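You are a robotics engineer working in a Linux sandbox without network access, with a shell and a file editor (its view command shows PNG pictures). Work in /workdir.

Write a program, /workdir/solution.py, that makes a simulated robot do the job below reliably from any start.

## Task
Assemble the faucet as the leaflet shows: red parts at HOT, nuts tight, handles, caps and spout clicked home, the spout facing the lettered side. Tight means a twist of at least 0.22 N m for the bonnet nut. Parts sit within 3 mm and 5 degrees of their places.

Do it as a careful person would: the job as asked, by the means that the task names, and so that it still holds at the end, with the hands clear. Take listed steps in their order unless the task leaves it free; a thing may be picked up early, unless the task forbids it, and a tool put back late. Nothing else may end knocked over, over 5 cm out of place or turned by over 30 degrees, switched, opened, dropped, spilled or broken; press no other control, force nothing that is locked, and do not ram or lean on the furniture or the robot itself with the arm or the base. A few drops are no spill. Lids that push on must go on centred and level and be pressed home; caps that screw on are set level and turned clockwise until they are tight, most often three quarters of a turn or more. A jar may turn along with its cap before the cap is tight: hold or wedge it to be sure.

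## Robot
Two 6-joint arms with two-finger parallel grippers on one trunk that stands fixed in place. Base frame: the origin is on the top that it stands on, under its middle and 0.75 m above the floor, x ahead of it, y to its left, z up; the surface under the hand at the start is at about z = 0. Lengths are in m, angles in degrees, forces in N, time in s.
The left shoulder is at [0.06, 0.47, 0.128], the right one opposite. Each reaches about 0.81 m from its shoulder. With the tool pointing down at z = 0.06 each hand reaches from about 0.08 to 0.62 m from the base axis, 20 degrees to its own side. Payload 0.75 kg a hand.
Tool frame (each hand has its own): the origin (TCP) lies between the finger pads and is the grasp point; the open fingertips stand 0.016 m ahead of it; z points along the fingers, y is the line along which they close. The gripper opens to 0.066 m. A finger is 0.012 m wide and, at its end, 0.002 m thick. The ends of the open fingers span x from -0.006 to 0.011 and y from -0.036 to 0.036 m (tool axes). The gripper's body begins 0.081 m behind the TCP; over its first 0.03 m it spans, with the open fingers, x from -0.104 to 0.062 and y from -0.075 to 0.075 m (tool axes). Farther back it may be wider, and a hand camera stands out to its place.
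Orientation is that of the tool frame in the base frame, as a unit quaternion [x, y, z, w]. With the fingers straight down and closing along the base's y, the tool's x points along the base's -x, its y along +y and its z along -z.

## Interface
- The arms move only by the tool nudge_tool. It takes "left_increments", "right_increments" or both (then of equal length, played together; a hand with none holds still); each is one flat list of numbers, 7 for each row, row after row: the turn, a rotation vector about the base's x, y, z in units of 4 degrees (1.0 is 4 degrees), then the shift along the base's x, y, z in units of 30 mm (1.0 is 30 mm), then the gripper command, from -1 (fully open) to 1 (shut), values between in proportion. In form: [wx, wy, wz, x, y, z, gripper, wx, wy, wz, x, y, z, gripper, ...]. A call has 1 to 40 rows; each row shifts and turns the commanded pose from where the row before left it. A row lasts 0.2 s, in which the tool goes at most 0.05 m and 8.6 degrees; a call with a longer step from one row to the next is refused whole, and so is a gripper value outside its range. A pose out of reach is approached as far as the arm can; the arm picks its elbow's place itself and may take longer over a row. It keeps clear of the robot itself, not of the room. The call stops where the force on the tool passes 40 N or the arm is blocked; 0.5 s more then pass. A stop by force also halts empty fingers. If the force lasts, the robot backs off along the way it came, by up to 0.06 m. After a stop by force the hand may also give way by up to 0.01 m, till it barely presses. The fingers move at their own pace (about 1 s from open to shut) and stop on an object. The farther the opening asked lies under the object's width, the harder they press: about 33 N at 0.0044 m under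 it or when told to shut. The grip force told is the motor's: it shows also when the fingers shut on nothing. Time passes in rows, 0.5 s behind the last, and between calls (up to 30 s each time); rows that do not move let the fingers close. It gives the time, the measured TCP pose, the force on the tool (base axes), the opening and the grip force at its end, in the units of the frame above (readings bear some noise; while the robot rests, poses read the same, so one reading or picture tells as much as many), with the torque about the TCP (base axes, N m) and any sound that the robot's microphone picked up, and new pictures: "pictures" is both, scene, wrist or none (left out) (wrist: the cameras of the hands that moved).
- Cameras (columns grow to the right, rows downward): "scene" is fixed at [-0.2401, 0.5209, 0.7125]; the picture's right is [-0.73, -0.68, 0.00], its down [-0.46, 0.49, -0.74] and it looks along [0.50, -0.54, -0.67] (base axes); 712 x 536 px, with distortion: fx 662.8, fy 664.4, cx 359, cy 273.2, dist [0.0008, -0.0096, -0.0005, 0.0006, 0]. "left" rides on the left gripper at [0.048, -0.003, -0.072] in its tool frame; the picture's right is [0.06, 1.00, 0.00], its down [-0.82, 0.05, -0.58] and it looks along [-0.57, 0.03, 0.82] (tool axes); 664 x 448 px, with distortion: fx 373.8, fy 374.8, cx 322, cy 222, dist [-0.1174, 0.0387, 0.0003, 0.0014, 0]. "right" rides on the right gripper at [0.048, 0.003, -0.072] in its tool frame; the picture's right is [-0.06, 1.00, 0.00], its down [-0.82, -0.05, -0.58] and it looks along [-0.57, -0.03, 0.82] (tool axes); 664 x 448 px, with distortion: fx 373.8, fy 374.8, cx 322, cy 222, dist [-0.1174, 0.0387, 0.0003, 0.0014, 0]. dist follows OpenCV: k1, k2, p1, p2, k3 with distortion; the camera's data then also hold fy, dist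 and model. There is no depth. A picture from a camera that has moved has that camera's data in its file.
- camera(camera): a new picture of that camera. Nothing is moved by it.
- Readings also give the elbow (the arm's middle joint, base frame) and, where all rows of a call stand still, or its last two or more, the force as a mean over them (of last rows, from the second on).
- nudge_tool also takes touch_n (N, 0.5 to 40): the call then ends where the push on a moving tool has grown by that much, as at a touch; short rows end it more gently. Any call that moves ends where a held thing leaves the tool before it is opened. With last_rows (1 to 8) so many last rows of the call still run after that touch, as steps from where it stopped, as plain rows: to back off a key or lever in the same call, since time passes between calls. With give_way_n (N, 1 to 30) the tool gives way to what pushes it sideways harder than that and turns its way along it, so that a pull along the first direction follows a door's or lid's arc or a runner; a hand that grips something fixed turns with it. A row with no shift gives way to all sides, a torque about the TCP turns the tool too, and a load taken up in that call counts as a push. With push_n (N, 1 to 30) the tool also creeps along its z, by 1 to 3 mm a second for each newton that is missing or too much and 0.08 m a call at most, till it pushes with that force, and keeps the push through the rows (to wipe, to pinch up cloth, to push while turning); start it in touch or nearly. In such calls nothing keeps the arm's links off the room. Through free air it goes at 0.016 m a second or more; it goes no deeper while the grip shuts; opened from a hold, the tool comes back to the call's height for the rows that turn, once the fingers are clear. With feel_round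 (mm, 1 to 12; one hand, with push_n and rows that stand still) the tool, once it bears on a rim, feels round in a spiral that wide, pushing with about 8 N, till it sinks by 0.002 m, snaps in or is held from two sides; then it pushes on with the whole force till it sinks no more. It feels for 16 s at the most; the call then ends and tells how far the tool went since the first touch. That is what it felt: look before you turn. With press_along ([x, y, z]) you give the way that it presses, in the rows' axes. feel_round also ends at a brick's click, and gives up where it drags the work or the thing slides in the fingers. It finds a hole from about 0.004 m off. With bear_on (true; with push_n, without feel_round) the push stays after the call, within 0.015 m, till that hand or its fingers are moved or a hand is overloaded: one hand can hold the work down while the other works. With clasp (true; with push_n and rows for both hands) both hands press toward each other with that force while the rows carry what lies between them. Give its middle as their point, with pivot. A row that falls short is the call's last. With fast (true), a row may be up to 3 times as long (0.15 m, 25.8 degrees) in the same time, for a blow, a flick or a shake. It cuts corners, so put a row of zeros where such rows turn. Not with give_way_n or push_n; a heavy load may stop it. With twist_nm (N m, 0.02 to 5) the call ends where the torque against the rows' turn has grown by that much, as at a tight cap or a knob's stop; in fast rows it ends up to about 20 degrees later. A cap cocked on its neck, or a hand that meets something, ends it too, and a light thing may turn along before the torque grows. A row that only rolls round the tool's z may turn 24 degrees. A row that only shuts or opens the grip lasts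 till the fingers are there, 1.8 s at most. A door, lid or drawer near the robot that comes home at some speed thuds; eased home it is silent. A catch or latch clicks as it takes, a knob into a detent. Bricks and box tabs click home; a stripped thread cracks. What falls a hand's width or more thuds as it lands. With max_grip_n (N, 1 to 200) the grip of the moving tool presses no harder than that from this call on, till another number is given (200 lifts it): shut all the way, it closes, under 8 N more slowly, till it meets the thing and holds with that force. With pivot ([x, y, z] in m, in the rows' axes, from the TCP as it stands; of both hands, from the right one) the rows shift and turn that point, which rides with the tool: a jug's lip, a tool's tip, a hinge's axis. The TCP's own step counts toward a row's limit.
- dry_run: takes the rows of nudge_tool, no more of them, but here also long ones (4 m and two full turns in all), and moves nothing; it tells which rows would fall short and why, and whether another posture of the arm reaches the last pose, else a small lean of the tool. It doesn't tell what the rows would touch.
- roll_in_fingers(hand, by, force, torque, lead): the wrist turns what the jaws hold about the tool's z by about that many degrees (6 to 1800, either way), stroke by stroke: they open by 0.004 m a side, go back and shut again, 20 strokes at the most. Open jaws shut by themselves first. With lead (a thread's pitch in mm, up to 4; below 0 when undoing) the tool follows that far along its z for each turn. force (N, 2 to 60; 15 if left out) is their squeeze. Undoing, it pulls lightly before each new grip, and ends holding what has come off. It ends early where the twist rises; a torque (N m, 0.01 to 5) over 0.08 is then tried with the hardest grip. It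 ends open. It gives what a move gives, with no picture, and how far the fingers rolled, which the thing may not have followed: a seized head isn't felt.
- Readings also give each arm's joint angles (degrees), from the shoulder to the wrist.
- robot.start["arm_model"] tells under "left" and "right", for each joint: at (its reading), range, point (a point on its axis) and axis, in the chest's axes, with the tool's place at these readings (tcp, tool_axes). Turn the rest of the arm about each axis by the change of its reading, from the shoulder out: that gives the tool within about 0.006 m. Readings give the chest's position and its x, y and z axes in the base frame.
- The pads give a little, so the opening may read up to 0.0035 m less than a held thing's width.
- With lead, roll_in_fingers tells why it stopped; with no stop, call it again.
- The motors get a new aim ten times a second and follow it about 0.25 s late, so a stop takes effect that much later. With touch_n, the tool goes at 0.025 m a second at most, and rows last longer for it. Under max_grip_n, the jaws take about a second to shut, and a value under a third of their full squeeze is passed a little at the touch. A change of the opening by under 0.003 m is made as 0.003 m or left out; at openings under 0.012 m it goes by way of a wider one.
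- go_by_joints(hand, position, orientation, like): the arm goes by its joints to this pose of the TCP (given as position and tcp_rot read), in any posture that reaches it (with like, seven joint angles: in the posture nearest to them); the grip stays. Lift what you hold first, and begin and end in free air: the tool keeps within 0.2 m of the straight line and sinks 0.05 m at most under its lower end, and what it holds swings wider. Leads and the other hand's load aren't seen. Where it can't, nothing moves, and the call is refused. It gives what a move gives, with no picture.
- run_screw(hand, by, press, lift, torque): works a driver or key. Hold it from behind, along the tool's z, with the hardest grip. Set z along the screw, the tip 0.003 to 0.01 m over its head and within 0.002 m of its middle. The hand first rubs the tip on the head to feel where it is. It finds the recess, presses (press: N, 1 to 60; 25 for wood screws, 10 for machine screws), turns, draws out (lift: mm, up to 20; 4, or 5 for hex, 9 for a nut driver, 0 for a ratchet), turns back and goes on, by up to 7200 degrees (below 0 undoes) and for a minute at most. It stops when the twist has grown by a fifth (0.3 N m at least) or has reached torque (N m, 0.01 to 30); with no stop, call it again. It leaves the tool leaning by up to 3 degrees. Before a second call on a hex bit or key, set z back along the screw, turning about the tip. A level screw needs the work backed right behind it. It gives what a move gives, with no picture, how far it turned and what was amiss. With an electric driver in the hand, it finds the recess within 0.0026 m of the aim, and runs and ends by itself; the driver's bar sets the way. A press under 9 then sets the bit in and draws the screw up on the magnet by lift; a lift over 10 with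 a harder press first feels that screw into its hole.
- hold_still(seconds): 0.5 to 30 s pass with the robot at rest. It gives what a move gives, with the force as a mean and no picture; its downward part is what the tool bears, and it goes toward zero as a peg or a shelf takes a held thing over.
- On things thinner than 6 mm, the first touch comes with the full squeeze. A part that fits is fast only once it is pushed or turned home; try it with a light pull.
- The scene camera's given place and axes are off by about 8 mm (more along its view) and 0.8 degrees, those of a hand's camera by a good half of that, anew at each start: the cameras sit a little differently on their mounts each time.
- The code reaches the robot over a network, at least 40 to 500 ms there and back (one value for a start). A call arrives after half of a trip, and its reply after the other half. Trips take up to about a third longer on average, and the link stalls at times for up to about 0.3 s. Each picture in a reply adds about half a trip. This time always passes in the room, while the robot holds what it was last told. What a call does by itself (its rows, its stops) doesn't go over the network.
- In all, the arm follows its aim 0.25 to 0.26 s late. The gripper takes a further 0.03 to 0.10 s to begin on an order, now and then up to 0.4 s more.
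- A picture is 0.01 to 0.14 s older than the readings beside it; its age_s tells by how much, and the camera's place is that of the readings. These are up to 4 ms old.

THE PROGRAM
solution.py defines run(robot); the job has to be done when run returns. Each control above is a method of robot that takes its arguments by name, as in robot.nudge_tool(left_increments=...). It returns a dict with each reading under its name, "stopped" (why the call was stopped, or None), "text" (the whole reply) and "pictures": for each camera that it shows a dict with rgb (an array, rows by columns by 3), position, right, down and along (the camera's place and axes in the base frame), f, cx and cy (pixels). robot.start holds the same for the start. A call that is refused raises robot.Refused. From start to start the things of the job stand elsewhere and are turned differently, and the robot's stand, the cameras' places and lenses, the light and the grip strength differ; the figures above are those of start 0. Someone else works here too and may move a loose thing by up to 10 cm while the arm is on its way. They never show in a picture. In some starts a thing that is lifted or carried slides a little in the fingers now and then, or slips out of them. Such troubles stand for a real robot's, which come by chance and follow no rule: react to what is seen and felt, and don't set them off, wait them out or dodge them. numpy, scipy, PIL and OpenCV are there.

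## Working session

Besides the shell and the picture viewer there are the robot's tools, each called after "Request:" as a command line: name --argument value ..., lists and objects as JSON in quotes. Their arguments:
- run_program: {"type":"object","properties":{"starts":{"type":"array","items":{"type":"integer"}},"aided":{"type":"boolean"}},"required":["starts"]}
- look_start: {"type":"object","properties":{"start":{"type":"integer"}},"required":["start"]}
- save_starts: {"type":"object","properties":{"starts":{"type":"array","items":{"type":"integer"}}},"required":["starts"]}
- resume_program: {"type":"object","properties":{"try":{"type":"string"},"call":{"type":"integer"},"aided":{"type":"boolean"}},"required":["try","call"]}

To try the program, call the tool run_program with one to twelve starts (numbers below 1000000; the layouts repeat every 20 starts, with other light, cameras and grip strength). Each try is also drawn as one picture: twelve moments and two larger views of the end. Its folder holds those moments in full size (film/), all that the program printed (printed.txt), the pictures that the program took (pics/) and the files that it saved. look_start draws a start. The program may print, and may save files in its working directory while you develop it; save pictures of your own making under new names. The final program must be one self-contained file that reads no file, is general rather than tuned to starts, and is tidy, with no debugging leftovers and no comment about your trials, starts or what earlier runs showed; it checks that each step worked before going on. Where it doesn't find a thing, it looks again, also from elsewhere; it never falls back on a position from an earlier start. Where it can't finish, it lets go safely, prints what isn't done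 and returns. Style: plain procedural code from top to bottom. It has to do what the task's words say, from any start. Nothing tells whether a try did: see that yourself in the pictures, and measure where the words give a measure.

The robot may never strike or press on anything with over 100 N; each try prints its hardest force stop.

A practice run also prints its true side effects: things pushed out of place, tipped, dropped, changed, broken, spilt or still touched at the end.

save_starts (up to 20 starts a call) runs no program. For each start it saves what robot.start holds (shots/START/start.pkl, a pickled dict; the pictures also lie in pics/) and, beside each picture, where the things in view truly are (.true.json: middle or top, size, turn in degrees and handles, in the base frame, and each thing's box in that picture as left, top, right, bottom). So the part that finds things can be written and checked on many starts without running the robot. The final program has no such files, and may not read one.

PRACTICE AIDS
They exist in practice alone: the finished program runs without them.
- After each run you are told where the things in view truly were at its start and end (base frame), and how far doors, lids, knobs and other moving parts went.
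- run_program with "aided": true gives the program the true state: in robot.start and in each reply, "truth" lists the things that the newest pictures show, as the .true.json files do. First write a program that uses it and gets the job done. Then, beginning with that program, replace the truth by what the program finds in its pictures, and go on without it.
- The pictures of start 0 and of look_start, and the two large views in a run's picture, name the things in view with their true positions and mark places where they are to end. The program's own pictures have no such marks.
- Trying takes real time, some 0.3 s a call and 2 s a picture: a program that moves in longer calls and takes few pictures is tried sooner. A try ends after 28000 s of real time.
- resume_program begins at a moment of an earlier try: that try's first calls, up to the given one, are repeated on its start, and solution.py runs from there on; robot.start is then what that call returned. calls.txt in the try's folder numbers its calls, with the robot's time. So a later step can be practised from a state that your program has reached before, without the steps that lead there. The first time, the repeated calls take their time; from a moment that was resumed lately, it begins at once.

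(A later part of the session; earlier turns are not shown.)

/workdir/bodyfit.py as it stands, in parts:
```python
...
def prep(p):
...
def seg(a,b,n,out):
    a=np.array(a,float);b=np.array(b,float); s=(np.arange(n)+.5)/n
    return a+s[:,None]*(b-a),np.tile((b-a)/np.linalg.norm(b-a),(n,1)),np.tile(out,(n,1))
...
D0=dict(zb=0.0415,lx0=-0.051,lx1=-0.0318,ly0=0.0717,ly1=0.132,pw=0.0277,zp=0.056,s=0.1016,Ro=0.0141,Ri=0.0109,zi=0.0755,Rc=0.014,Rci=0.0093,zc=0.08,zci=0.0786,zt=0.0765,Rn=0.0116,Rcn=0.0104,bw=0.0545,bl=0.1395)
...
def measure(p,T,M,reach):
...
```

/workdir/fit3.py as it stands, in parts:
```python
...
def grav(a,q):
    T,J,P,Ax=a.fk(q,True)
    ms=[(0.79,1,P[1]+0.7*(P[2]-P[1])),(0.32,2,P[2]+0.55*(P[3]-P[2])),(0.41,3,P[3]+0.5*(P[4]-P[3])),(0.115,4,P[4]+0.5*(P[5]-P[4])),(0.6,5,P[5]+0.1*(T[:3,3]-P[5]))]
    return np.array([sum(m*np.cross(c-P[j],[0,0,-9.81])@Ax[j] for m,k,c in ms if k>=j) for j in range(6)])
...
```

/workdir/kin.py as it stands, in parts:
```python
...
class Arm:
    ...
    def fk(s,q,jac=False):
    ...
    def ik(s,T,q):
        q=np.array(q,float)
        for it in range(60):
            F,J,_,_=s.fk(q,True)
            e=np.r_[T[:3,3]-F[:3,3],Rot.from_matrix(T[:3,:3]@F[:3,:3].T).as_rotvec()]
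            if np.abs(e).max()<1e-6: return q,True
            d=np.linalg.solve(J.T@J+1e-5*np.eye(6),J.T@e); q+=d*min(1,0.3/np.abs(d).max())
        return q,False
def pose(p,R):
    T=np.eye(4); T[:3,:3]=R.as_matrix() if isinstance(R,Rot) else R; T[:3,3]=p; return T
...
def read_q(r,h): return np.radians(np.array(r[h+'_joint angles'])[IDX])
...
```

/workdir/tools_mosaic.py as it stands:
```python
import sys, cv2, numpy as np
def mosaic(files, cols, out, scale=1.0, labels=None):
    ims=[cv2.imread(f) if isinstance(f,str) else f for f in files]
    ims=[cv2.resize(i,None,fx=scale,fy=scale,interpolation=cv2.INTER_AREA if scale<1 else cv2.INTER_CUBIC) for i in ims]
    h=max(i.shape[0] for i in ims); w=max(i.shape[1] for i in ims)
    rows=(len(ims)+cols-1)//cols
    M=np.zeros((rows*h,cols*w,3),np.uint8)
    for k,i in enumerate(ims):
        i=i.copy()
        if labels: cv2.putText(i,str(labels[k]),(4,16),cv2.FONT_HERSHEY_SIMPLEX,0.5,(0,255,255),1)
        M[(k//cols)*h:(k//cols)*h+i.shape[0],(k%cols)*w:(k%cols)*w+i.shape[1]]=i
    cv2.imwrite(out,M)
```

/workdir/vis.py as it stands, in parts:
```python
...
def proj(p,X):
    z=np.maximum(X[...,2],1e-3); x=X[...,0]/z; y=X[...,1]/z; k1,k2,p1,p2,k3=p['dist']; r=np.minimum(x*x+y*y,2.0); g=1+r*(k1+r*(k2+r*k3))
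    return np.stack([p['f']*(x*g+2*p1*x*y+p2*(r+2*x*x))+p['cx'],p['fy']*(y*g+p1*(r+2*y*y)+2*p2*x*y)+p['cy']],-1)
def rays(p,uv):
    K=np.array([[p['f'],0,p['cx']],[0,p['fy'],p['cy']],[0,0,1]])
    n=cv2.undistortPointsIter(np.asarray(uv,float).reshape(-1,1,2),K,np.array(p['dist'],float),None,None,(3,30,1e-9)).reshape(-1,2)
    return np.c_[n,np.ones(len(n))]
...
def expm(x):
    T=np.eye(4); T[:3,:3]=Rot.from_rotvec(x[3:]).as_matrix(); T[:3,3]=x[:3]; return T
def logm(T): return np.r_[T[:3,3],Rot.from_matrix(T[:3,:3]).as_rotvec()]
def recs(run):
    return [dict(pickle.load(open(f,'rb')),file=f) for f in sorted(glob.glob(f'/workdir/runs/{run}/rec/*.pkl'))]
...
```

```bash
cd /workdir; python3 - <<'E'
from fit3 import *
for run in ['003_start0','003_start2','003_start6','003_start11']:
  for h in A:
    ms=[logm(v['mount']) for v in V if v['h']==h and v['run']==run]; print(run,h,np.mean(ms,0),np.std(ms,0))
for run,h in [('003_start2','right'),('003_start6','right'),('003_start11','right')]:
    G=[v for v in V if v['run']==run and v['h']==h and v['in']>80 and v['in']>0.8*v['n']]; a=A[h]
    def res(x,raw=False):
        out=[]
        for v in G:
            C=a.fk(v['q']+x[:6])@a.mount@expm(x[6:12]); E=inv(C)@v['B']@expm(np.r_[x[12:14],0,0,0,x[14]])@inv(v['T'])
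            out.append(np.r_[(ap(E,[0,0,0.15])-[0,0,0.15])*1000,np.degrees(logm(E)[3:])] if raw else v['S']@logm(E))
        if raw: return np.array(out)
        return np.r_[np.ravel(out),x[:6]/0.04,x[6:9]/0.004,x[9:12]/0.008,x[12:14]/0.0004,x[14]/0.005]
    s=least_squares(res,np.zeros(15),x_scale=0.01,loss='cauchy'); r=res(s.x,True)
    for v,e in zip(G,r):
        if np.abs(e[:3]).max()>0.7: print(run,v['in'],v['n'],np.degrees(v['q']).round(),e.round(2),v['d']['t'])
    print(np.median(np.abs(r),0))
E
```

```text
left [ 0.0475 -0.0028 -0.0706 -0.4908 -0.4617  1.4591] [0.0004 0.0004 0.0002 0.0013 0.0015 0.0011]
right [ 0.0475  0.0029 -0.0715 -0.4693 -0.4982  1.574 ] [0.0002 0.0002 0.0002 0.0013 0.0013 0.0011]
003_start0 left [ 0.0476 -0.0025 -0.0708 -0.4897 -0.4624  1.4589] [0.0002 0.0002 0.0002 0.0012 0.0009 0.0009]
003_start0 right [ 0.0476  0.0029 -0.0715 -0.4682 -0.4981  1.5737] [0.0002 0.0002 0.0001 0.0007 0.0008 0.0008]
003_start2 left [ 0.0471 -0.0031 -0.0705 -0.4915 -0.4603  1.4582] [0.0002 0.0002 0.0002 0.0009 0.0011 0.0009]
003_start2 right [ 0.0474  0.0029 -0.0715 -0.4699 -0.4972  1.5731] [0.0002 0.0002 0.0001 0.001  0.0013 0.0008]
003_start6 left [ 0.0472 -0.0026 -0.0706 -0.4904 -0.4627  1.4597] [0.0002 0.0003 0.0001 0.0012 0.0014 0.0008]
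003_start6 right [ 0.0475  0.003  -0.0714 -0.4692 -0.4992  1.5744] [0.0002 0.0002 0.0001 0.0014 0.0011 0.001 ]
003_start11 left [ 0.0479 -0.0028 -0.0706 -0.4912 -0.4617  1.4597] [0.0003 0.0004 0.0001 0.001  0.0011 0.001 ]
003_start11 right [ 0.0476  0.0027 -0.0716 -0.4699 -0.4982  1.5746] [0.0002 0.0002 0.0002 0.0013 0.0012 0.0008]
003_start2 225 230 [62.  8. 83. -1. 90. 22.] [ 0.36 -0.73 -0.15 -0.2  -0.14 -0.2 ] 155.7
003_start2 122 125 [ 44.  11.  82.  10. 101.  15.] [ 0.73  0.3   0.7   0.04 -0.37 -0.09] 163.6
003_start2 88 94 [51. 15. 88. 10. 78. 18.] [ 6.32  2.37  3.02 -0.07 -0.1  -0.08] 178.2
[0.1434 0.3028 0.2912 0.2044 0.1507 0.0597]
003_start6 155 155 [61. 20. 81. -1. 75. 64.] [-0.52  0.98  0.56 -0.23 -0.14  0.17] 144.1
003_start6 124 135 [ 55.  43.  41.  13. 102. 111.] [ 1.03  0.27 -4.51 -0.57  0.5   0.05] 147.2
003_start6 109 109 [53. 17. 89.  9. 67. 31.] [-0.08  1.58 -0.17 -0.18 -0.12  0.05] 161.0
003_start6 228 231 [ 58.  36.  41.  10. 107.  49.] [ 0.87  0.15 -1.57 -0.05 -0.04 -0.09] 169.1
003_start6 126 127 [61. 30. 66. -0. 86. 84.] [ 0.03  1.26 -0.16 -0.35 -0.32  0.22] 171.5
003_start6 198 200 [ 72.  28.  59. -10.  81.  96.] [-0.71 -0.8   0.89 -0.15  0.08 -0.01] 173.5
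003_start6 220 226 [ 52.  15.  81.   9.  80. -10.] [ 0.23  0.87 -0.02 -0.05 -0.12 -0.09] 177.6
003_start6 226 238 [ 59.  38.  49.   2.  94. -44.] [-1.25  0.91 -0.99  0.37  0.07  0.14] 180.4
003_start6 241 244 [ 68.  31.  49.  -0. 101.  68.] [-0.25 -1.05 -0.28 -0.18  0.   -0.02] 191.4
003_start6 128 131 [ 56.  30.  45.   6. 116.  18.] [ 0.31 -0.57 -1.37 -0.46  0.35 -0.22] 198.4
003_start6 131 136 [51. 31. 63. 23. 79. 86.] [ 1.68 -0.25 -2.09  0.26  0.02  0.09] 203.8
[0.3007 0.5143 0.2849 0.1482 0.0827 0.092 ]
003_start11 113 121 [ 47.   4.  96.   1.  82. -98.] [ 0.3  -0.69  4.21  0.3   0.85 -0.  ] 131.0
003_start11 170 173 [ 69.  -7.  99. -12.  83. 113.] [-0.07 -1.19 -1.05 -0.58 -0.08  0.15] 139.6
003_start11 181 183 [ 55.  -7. 102.  -1.  85.  70.] [-0.14 -0.81 -0.32 -0.3   0.03  0.08] 141.9
003_start11 105 107 [ 41. -17. 106.   1.  90.  12.] [ 0.53 -1.38  0.05 -0.46 -0.09 -0.07] 160.2
003_start11 141 151 [ 39.   5.  85.   5. 107.  37.] [ 0.28 -0.77  1.49 -0.16  0.15  0.14] 164.8
003_start11 215 220 [53. -6. 97.  0. 90. 57.] [-0.04 -0.86 -0.04 -0.17 -0.06  0.05] 173.6
003_start11 99 101 [ 61. -15. 113. -12.  81.  52.] [-0.15 -1.23 -0.28 -0.67  0.05  0.01] 184.4
003_start11 106 115 [ 24. -21. 112.  22.  79.  78.] [ 0.01 -0.88  0.6  -0.06  0.04 -0.03] 189.3
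[0.1447 0.6856 0.2772 0.1864 0.0606 0.0547]
```

```bash
cd /workdir
python3 - <<'E'
from vis import *
from tools_mosaic import mosaic
R=recs('003_start11'); G={}
for d in R[1:]:
    for h,p in d['pictures'].items():
        if h=='left': G.setdefault(round(d[h+'_grip_width'],3),[]).append(p['rgb'])
print({k:len(v) for k,v in G.items()})
ims=[(255*(np.max(G[k],0)/255)**0.5).astype(np.uint8)[...,::-1].copy() for k in sorted(G)]
mosaic(ims,3,'tmp/a.png',1,sorted(G))
E
```

```text
{0.066: 9, 0.033: 2, 0.0: 2, 0.05: 2, 0.016: 2, 0.065: 3}
```

View /workdir/tmp/a.png

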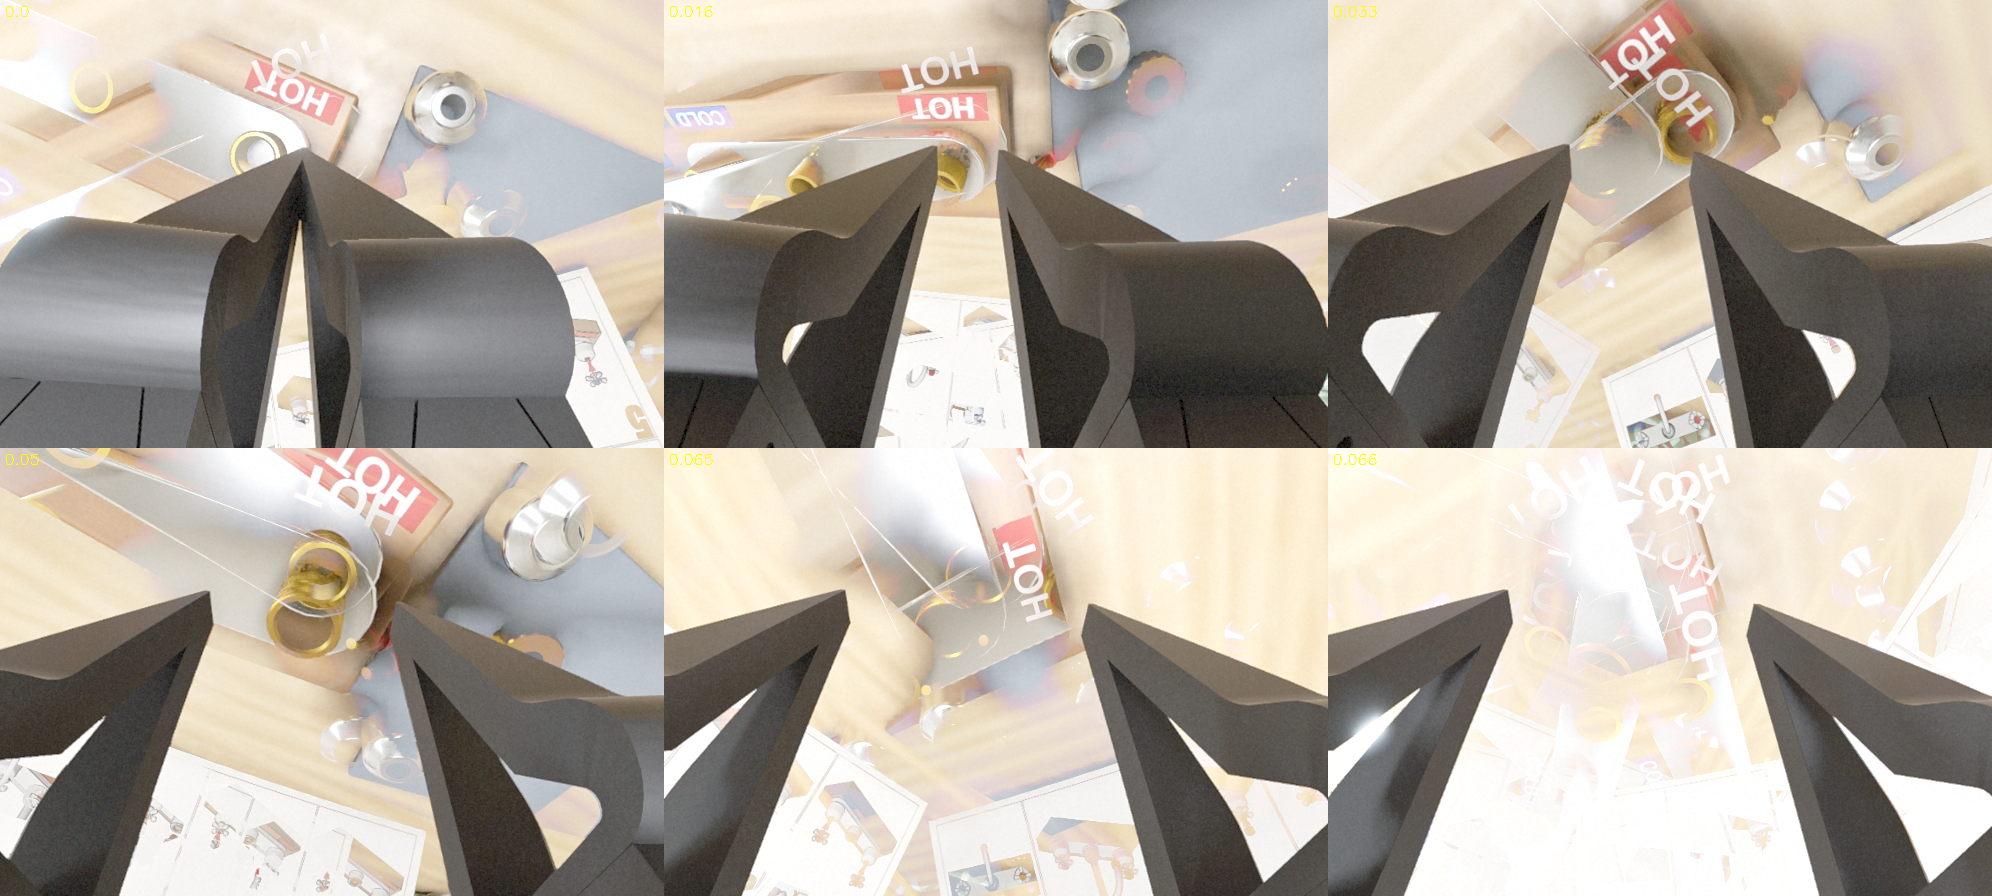

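```bash
cd /workdir; cat > fit4.py <<'E'
from fit3 import *
V1,_=pickle.load(open('tmp/views.pkl','rb'))
for v,v1 in zip(V,V1): v['p']['rgb']=v1['p']['rgb']
keys=[(r,h) for r in ['003_start0','003_start2','003_start6','003_start11'] for h in A]
F=np.array([-6,0,16, 6,0,16, -12,2,-40, 6,2,16, 15,28,-25.])/1000
def fmodel(F,w):
    a,b,c,d,e=F.reshape(5,3); out=[]
    for sg in (1,-1):
        f=lambda p:(p+[0,w/2,0])*[1,sg,1]
        out+=[seg(f(a+.15*(b-a)),f(b+.15*(a-b)),8,(0,-sg,0)),seg(f(a+.05*(c-a)),f(c),24,(0,-sg,0)),seg(f(d+.05*(e-d)),f(e),24,(0.8,0.6*sg,0.3))]
    P,Tn,O=[np.concatenate([m[i] for m in out]) for i in range(3)]
    return P,Tn,O,np.tile([1.,0,0],(len(P),1)),np.array(['all']*len(P)),None
def kres(x,G,a):
    return np.r_[np.ravel([v['S']@logm(inv(a.fk(v['q']+x[:6])@a.mount@expm(x[6:12]))@v['B']@expm(np.r_[x[12:14],0,0,0,x[14]])@inv(v['T'])) for v in G]),x[:6]/0.04,x[6:9]/0.004,x[9:12]/0.008,x[12:14]/0.0004,x[14]/0.005]
X={};GG={}
for k in keys:
    GG[k]=[v for v in V if (v['run'],v['h'])==k and v['in']>80 and v['in']>0.8*v['n']]
    X[k]=least_squares(kres,np.zeros(15),x_scale=0.01,loss='cauchy',args=(GG[k],A[k[1]])).x
    for v in GG[k]: prep(v['p']); v['p']['hid'][:]=0
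# init from one picture
v=[v for v in GG[('003_start11','left')] if v['d']['left_grip_width']>0.0655][0]; C=A['left'].mount@expm(X[('003_start11','left')][6:12])
def ony(uv,y): d=rays(v['p'],[uv])[0]@C[:3,:3].T; return C[:3,3]+d*(y-C[1,3])/d[1]
print(ony((185,173),-.033),ony((181,143),-.033),ony((68,447),-.034),ony((0,195),-.05),ony((420,186),.033),ony((426,156),.033),ony((487,447),.034),ony((620,232),.05))
F[6:9]=ony((68,447),-.034)*[1,-1,1]-[0,.033,0]; F[12:15]=ony((0,195),-.052)*[1,-1,1]-[0,.033,0]
for reach in (16,10,6,4,3,3,3):
    n=15*len(keys)+15; H=np.zeros((n,n)); g=np.zeros(n); rs=[]
    for j,k in enumerate(keys):
        a=A[k[1]]; sl=np.r_[15*j:15*j+15]
        r=kres(X[k],GG[k],a); J=np.array([(kres(X[k]+1e-6*e,GG[k],a)-r)/1e-6 for e in np.eye(15)]).T; w=1/(1+r**2/4)
        H[np.ix_(sl,sl)]+=J.T*w@J; g[sl]+=J.T*w@r
        sl=np.r_[15*j+6:15*j+12,n-15:n]
        for v in GG[k]:
            wd=v['d'][k[1]+'_grip_width']
            if wd<0.01: continue
            i,e,nn,b=measure(v['p'],inv(a.mount@expm(X[k][6:12])),fmodel(F,wd),reach)
            f=lambda y:((proj(v['p'],ap(inv(a.mount@expm(y[:6])),fmodel(y[6:],wd)[0][i]))-e)*nn).sum(1)
            y=np.r_[X[k][6:12],F]; r=f(y); J=np.array([(f(y+1e-6*e_)-r)/1e-6 for e_ in np.eye(21)]).T; w=(0.3 if wd>0.06 else 1)/(1+(r/max(.7,reach/5))**2); rs+=list(r)
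            H[np.ix_(sl,sl)]+=J.T*w@J; g[sl]+=J.T*w@r
    pw=np.array([1e6,1e5,1e6,1e6,1e5,1e6,1e3,1e3,1e9,1e5,1e5,1e8,1e3,1e3,1e8]); F0=F.copy(); F0[:6]=np.array([-6,0,16,6,0,16])/1000; F0[9:12]=[.006,.002,.016]
    H[n-15:,n-15:]+=np.diag(pw); g[n-15:]+=pw*(F-F0); x=-np.linalg.solve(H,g)
    for j,k in enumerate(keys): X[k]=X[k]+x[15*j:15*j+15]
    F=F+x[-15:]; print(reach,np.median(np.abs(rs)).round(2),len(rs),(F*1000).round(2))
for k in keys: print(k,np.degrees(X[k][:6]).round(1),(X[k][6:9]*1e3).round(1),np.degrees(X[k][9:12]).round(2),(X[k][12:14]*1e3).round(1),np.degrees(X[k][14]).round(2))
pickle.dump((X,{h:A[h].mount for h in A}),open('tmp/cal.pkl','wb'))
E
time python3 fit4.py
```

```text
left [ 0.0475 -0.0028 -0.0706 -0.4908 -0.4617  1.4591] [0.0004 0.0004 0.0002 0.0013 0.0015 0.0011]
right [ 0.0475  0.0029 -0.0715 -0.4693 -0.4982  1.574 ] [0.0002 0.0002 0.0002 0.0013 0.0013 0.0011]
[-0.0014 -0.033   0.0187] [ 0.0075 -0.033   0.0191] [-0.0131 -0.034  -0.0501] [ 0.0161 -0.05   -0.0237] [-0.0001  0.033   0.0156] [0.0086 0.033  0.0164] [-0.0142  0.034  -0.0476] [ 0.0198  0.05   -0.0314]
16 5.68 12313 [ -3.71   0.89  16.83   6.    -0.68  15.77 -17.65   3.02 -50.05   5.98   7.27  16.    16.93  16.56 -21.79]
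10 0.93 12471 [ -1.66   0.13  17.4    5.93  -0.44  15.39 -23.07   5.58 -50.05   7.83   3.47  16.    16.34  18.05 -21.79]
6 0.27 12320 [ -1.41  -0.06  16.4    6.03  -0.14  16.11 -25.13   6.56 -50.05   8.44   2.05  16.    16.09  18.66 -21.79]
4 0.13 12191 [ -1.39  -0.07  16.36   6.01  -0.08  16.27 -25.42   6.7  -50.05   8.51   1.9   16.    16.06  18.76 -21.79]
3 0.12 11807 [ -1.39  -0.07  16.36   6.    -0.07  16.33 -25.47   6.72 -50.05   8.53   1.84  16.    16.05  18.77 -21.79]
3 0.12 11787 [ -1.39  -0.08  16.36   6.    -0.06  16.35 -25.49   6.73 -50.05   8.53   1.85  16.    16.05  18.78 -21.79]
3 0.12 11829 [ -1.39  -0.08  16.38   6.    -0.06  16.35 -25.48   6.73 -50.05   8.54   1.85  16.    16.06  18.78 -21.79]
('003_start0', 'left') [-0.7 -0.2  0.1  1.7  0.5  0.7] [ 1.9 -1.4  0.3] [0.3  0.08 0.47] [ 0.1 -0.3] 0.14
('003_start0', 'right') [-1.  -0.2 -0.   3.2 -0.1 -2.5] [-4.6  0.1 -5.7] [-0.8  -0.54 -0.15] [0.1 3.9] 0.11
('003_start2', 'left') [-1.5 -0.4  0.4  2.4  1.8 -0.8] [-0.8  1.9 -0.3] [ 0.53  0.36 -0.08] [-0.2  0.2] 0.68
('003_start2', 'right') [-1.1 -0.2  0.1  2.1 -1.8  0.6] [3.4 4.9 3.1] [ 0.15  0.02 -0.03] [8.4 0.2] -0.14
('003_start6', 'left') [-1.1 -0.1  0.1  3.9 -0.1 -1.1] [-4.   3.7 -7.8] [-0.25  0.18 -0.46] [ 0.2 -3.6] -0.42
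('003_start6', 'right') [ 2.3  1.  -0.5 -6.7 -0.7  1.1] [-1.3 -0.9 -2.2] [-0.12 -0.26 -0.1 ] [-0.1 -2.1] 0.8
('003_start11', 'left') [ 0.5  0.5 -0.6 -2.4  1.5  0.6] [ 4.   1.7 -4.9] [ 0.07  0.73 -0.01] [-0.1  2.2] 0.08
('003_start11', 'right') [ 0.1 -0.1  0.1 -0.2  2.   0.3] [ 0.6 -4.3 -2.8] [-0.26  0.21  0.02] [-8.  -0.3] 0.34
real	0m19.008s
user	0m18.903s
sys	0m0.514s
```

```bash
cd /workdir
python3 - <<'E'
from fit3 import grav,A
from kin import *
import pickle
np.set_printoptions(precision=2,suppress=True,linewidth=170)
for run,h in [('003_start2','left'),('003_start2','right'),('003_start6','left'),('003_start6','right'),('003_start11','left')]:
    L=pickle.load(open(f'runs/{run}/log.pkl','rb')); a=A[h]; rows=[]
    L=L[:79] if run=='003_start11' else L
    Q=np.array([read_q(d,h) for d in L]); QC=np.array([a.ik(d['cmd'][h],q)[0] for d,q in zip(L,Q)]); G=np.array([grav(a,q) for q in Q])
    mid=np.array([a.ik(pose(0.1*L[i-1]['cmd'][h][:3,3]+0.9*L[i]['cmd'][h][:3,3],Rot.from_matrix(L[i]['cmd'][h][:3,:3])*Rot.from_rotvec(0.1*Rot.from_matrix(L[i]['cmd'][h][:3,:3].T@L[i-1]['cmd'][h][:3,:3]).as_rotvec())),QC[i])[0] if i else QC[0] for i in range(len(L))])
    out=[]
    for j in range(6):
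        i=np.array([k for k in range(1,len(L)) if abs(Q[k,j]-Q[k-1,j])>np.radians(0.4) and np.sign(QC[k,j]-mid[k,j])==np.sign(Q[k,j]-Q[k-1,j])])
        s=np.sign(Q[i,j]-Q[i-1,j]); y=np.degrees(Q[i,j]-QC[i,j])
        X=np.c_[np.ones(len(i)),-s]
        if j in(1,2): X=np.c_[X,G[i,j],-s*np.abs(G[i,j])]
        c=np.linalg.lstsq(X,y,rcond=None)[0]; out.append(f'j{j+1} {c} sd{(y-X@c).std():.2f}')
    print(run[4:],h[0],' '.join(out))
print(G.min(0),G.max(0))
E
```

```text
left [ 0.0475 -0.0028 -0.0706 -0.4908 -0.4617  1.4591] [0.0004 0.0004 0.0002 0.0013 0.0015 0.0011]
right [ 0.0475  0.0029 -0.0715 -0.4693 -0.4982  1.574 ] [0.0002 0.0002 0.0002 0.0013 0.0013 0.0011]
start2 l j1 [-0.09  0.14] sd0.25 j2 [-1.09  0.61  0.2   0.09] sd0.45 j3 [ 2.79  1.   -0.72 -0.15] sd0.77 j4 [-0.08  0.2 ] sd0.51 j5 [0.18 0.24] sd0.55 j6 [-0.08  0.07] sd0.38
start2 r j1 [0.04 0.15] sd0.31 j2 [-0.57  0.98  0.04 -0.  ] sd0.39 j3 [10.85  1.48 -3.09 -0.28] sd0.45 j4 [-0.25  0.21] sd0.55 j5 [0.33 0.19] sd0.46 j6 [0.21 0.03] sd0.48
start6 l j1 [0.16 0.05] sd0.22 j2 [-1.35  0.75  0.35  0.06] sd0.32 j3 [ 4.46  1.6  -1.3  -0.35] sd0.33 j4 [-0.22  0.13] sd0.39 j5 [0.21 0.26] sd0.28 j6 [0.16 0.12] sd0.32
start6 r j1 [-0.19  0.13] sd0.30 j2 [-1.24  0.86  0.12  0.04] sd0.41 j3 [ 1.31  0.58 -0.25 -0.04] sd0.76 j4 [0.22 0.23] sd0.60 j5 [0.47 0.11] sd0.58 j6 [-0.2   0.04] sd0.36
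start11 l j1 [-0.09  0.11] sd0.23 j2 [-1.13  0.37  0.15  0.12] sd0.51 j3 [-25.31 -15.77   7.68   4.85] sd1.04 j4 [-0.06  0.17] sd0.52 j5 [0.1  0.34] sd0.76 j6 [-0.19  0.06] sd0.29
[ 0.    2.93  3.24 -0.31 -0.1  -0.  ] [0.   8.63 3.62 0.11 0.18 0.  ]
```

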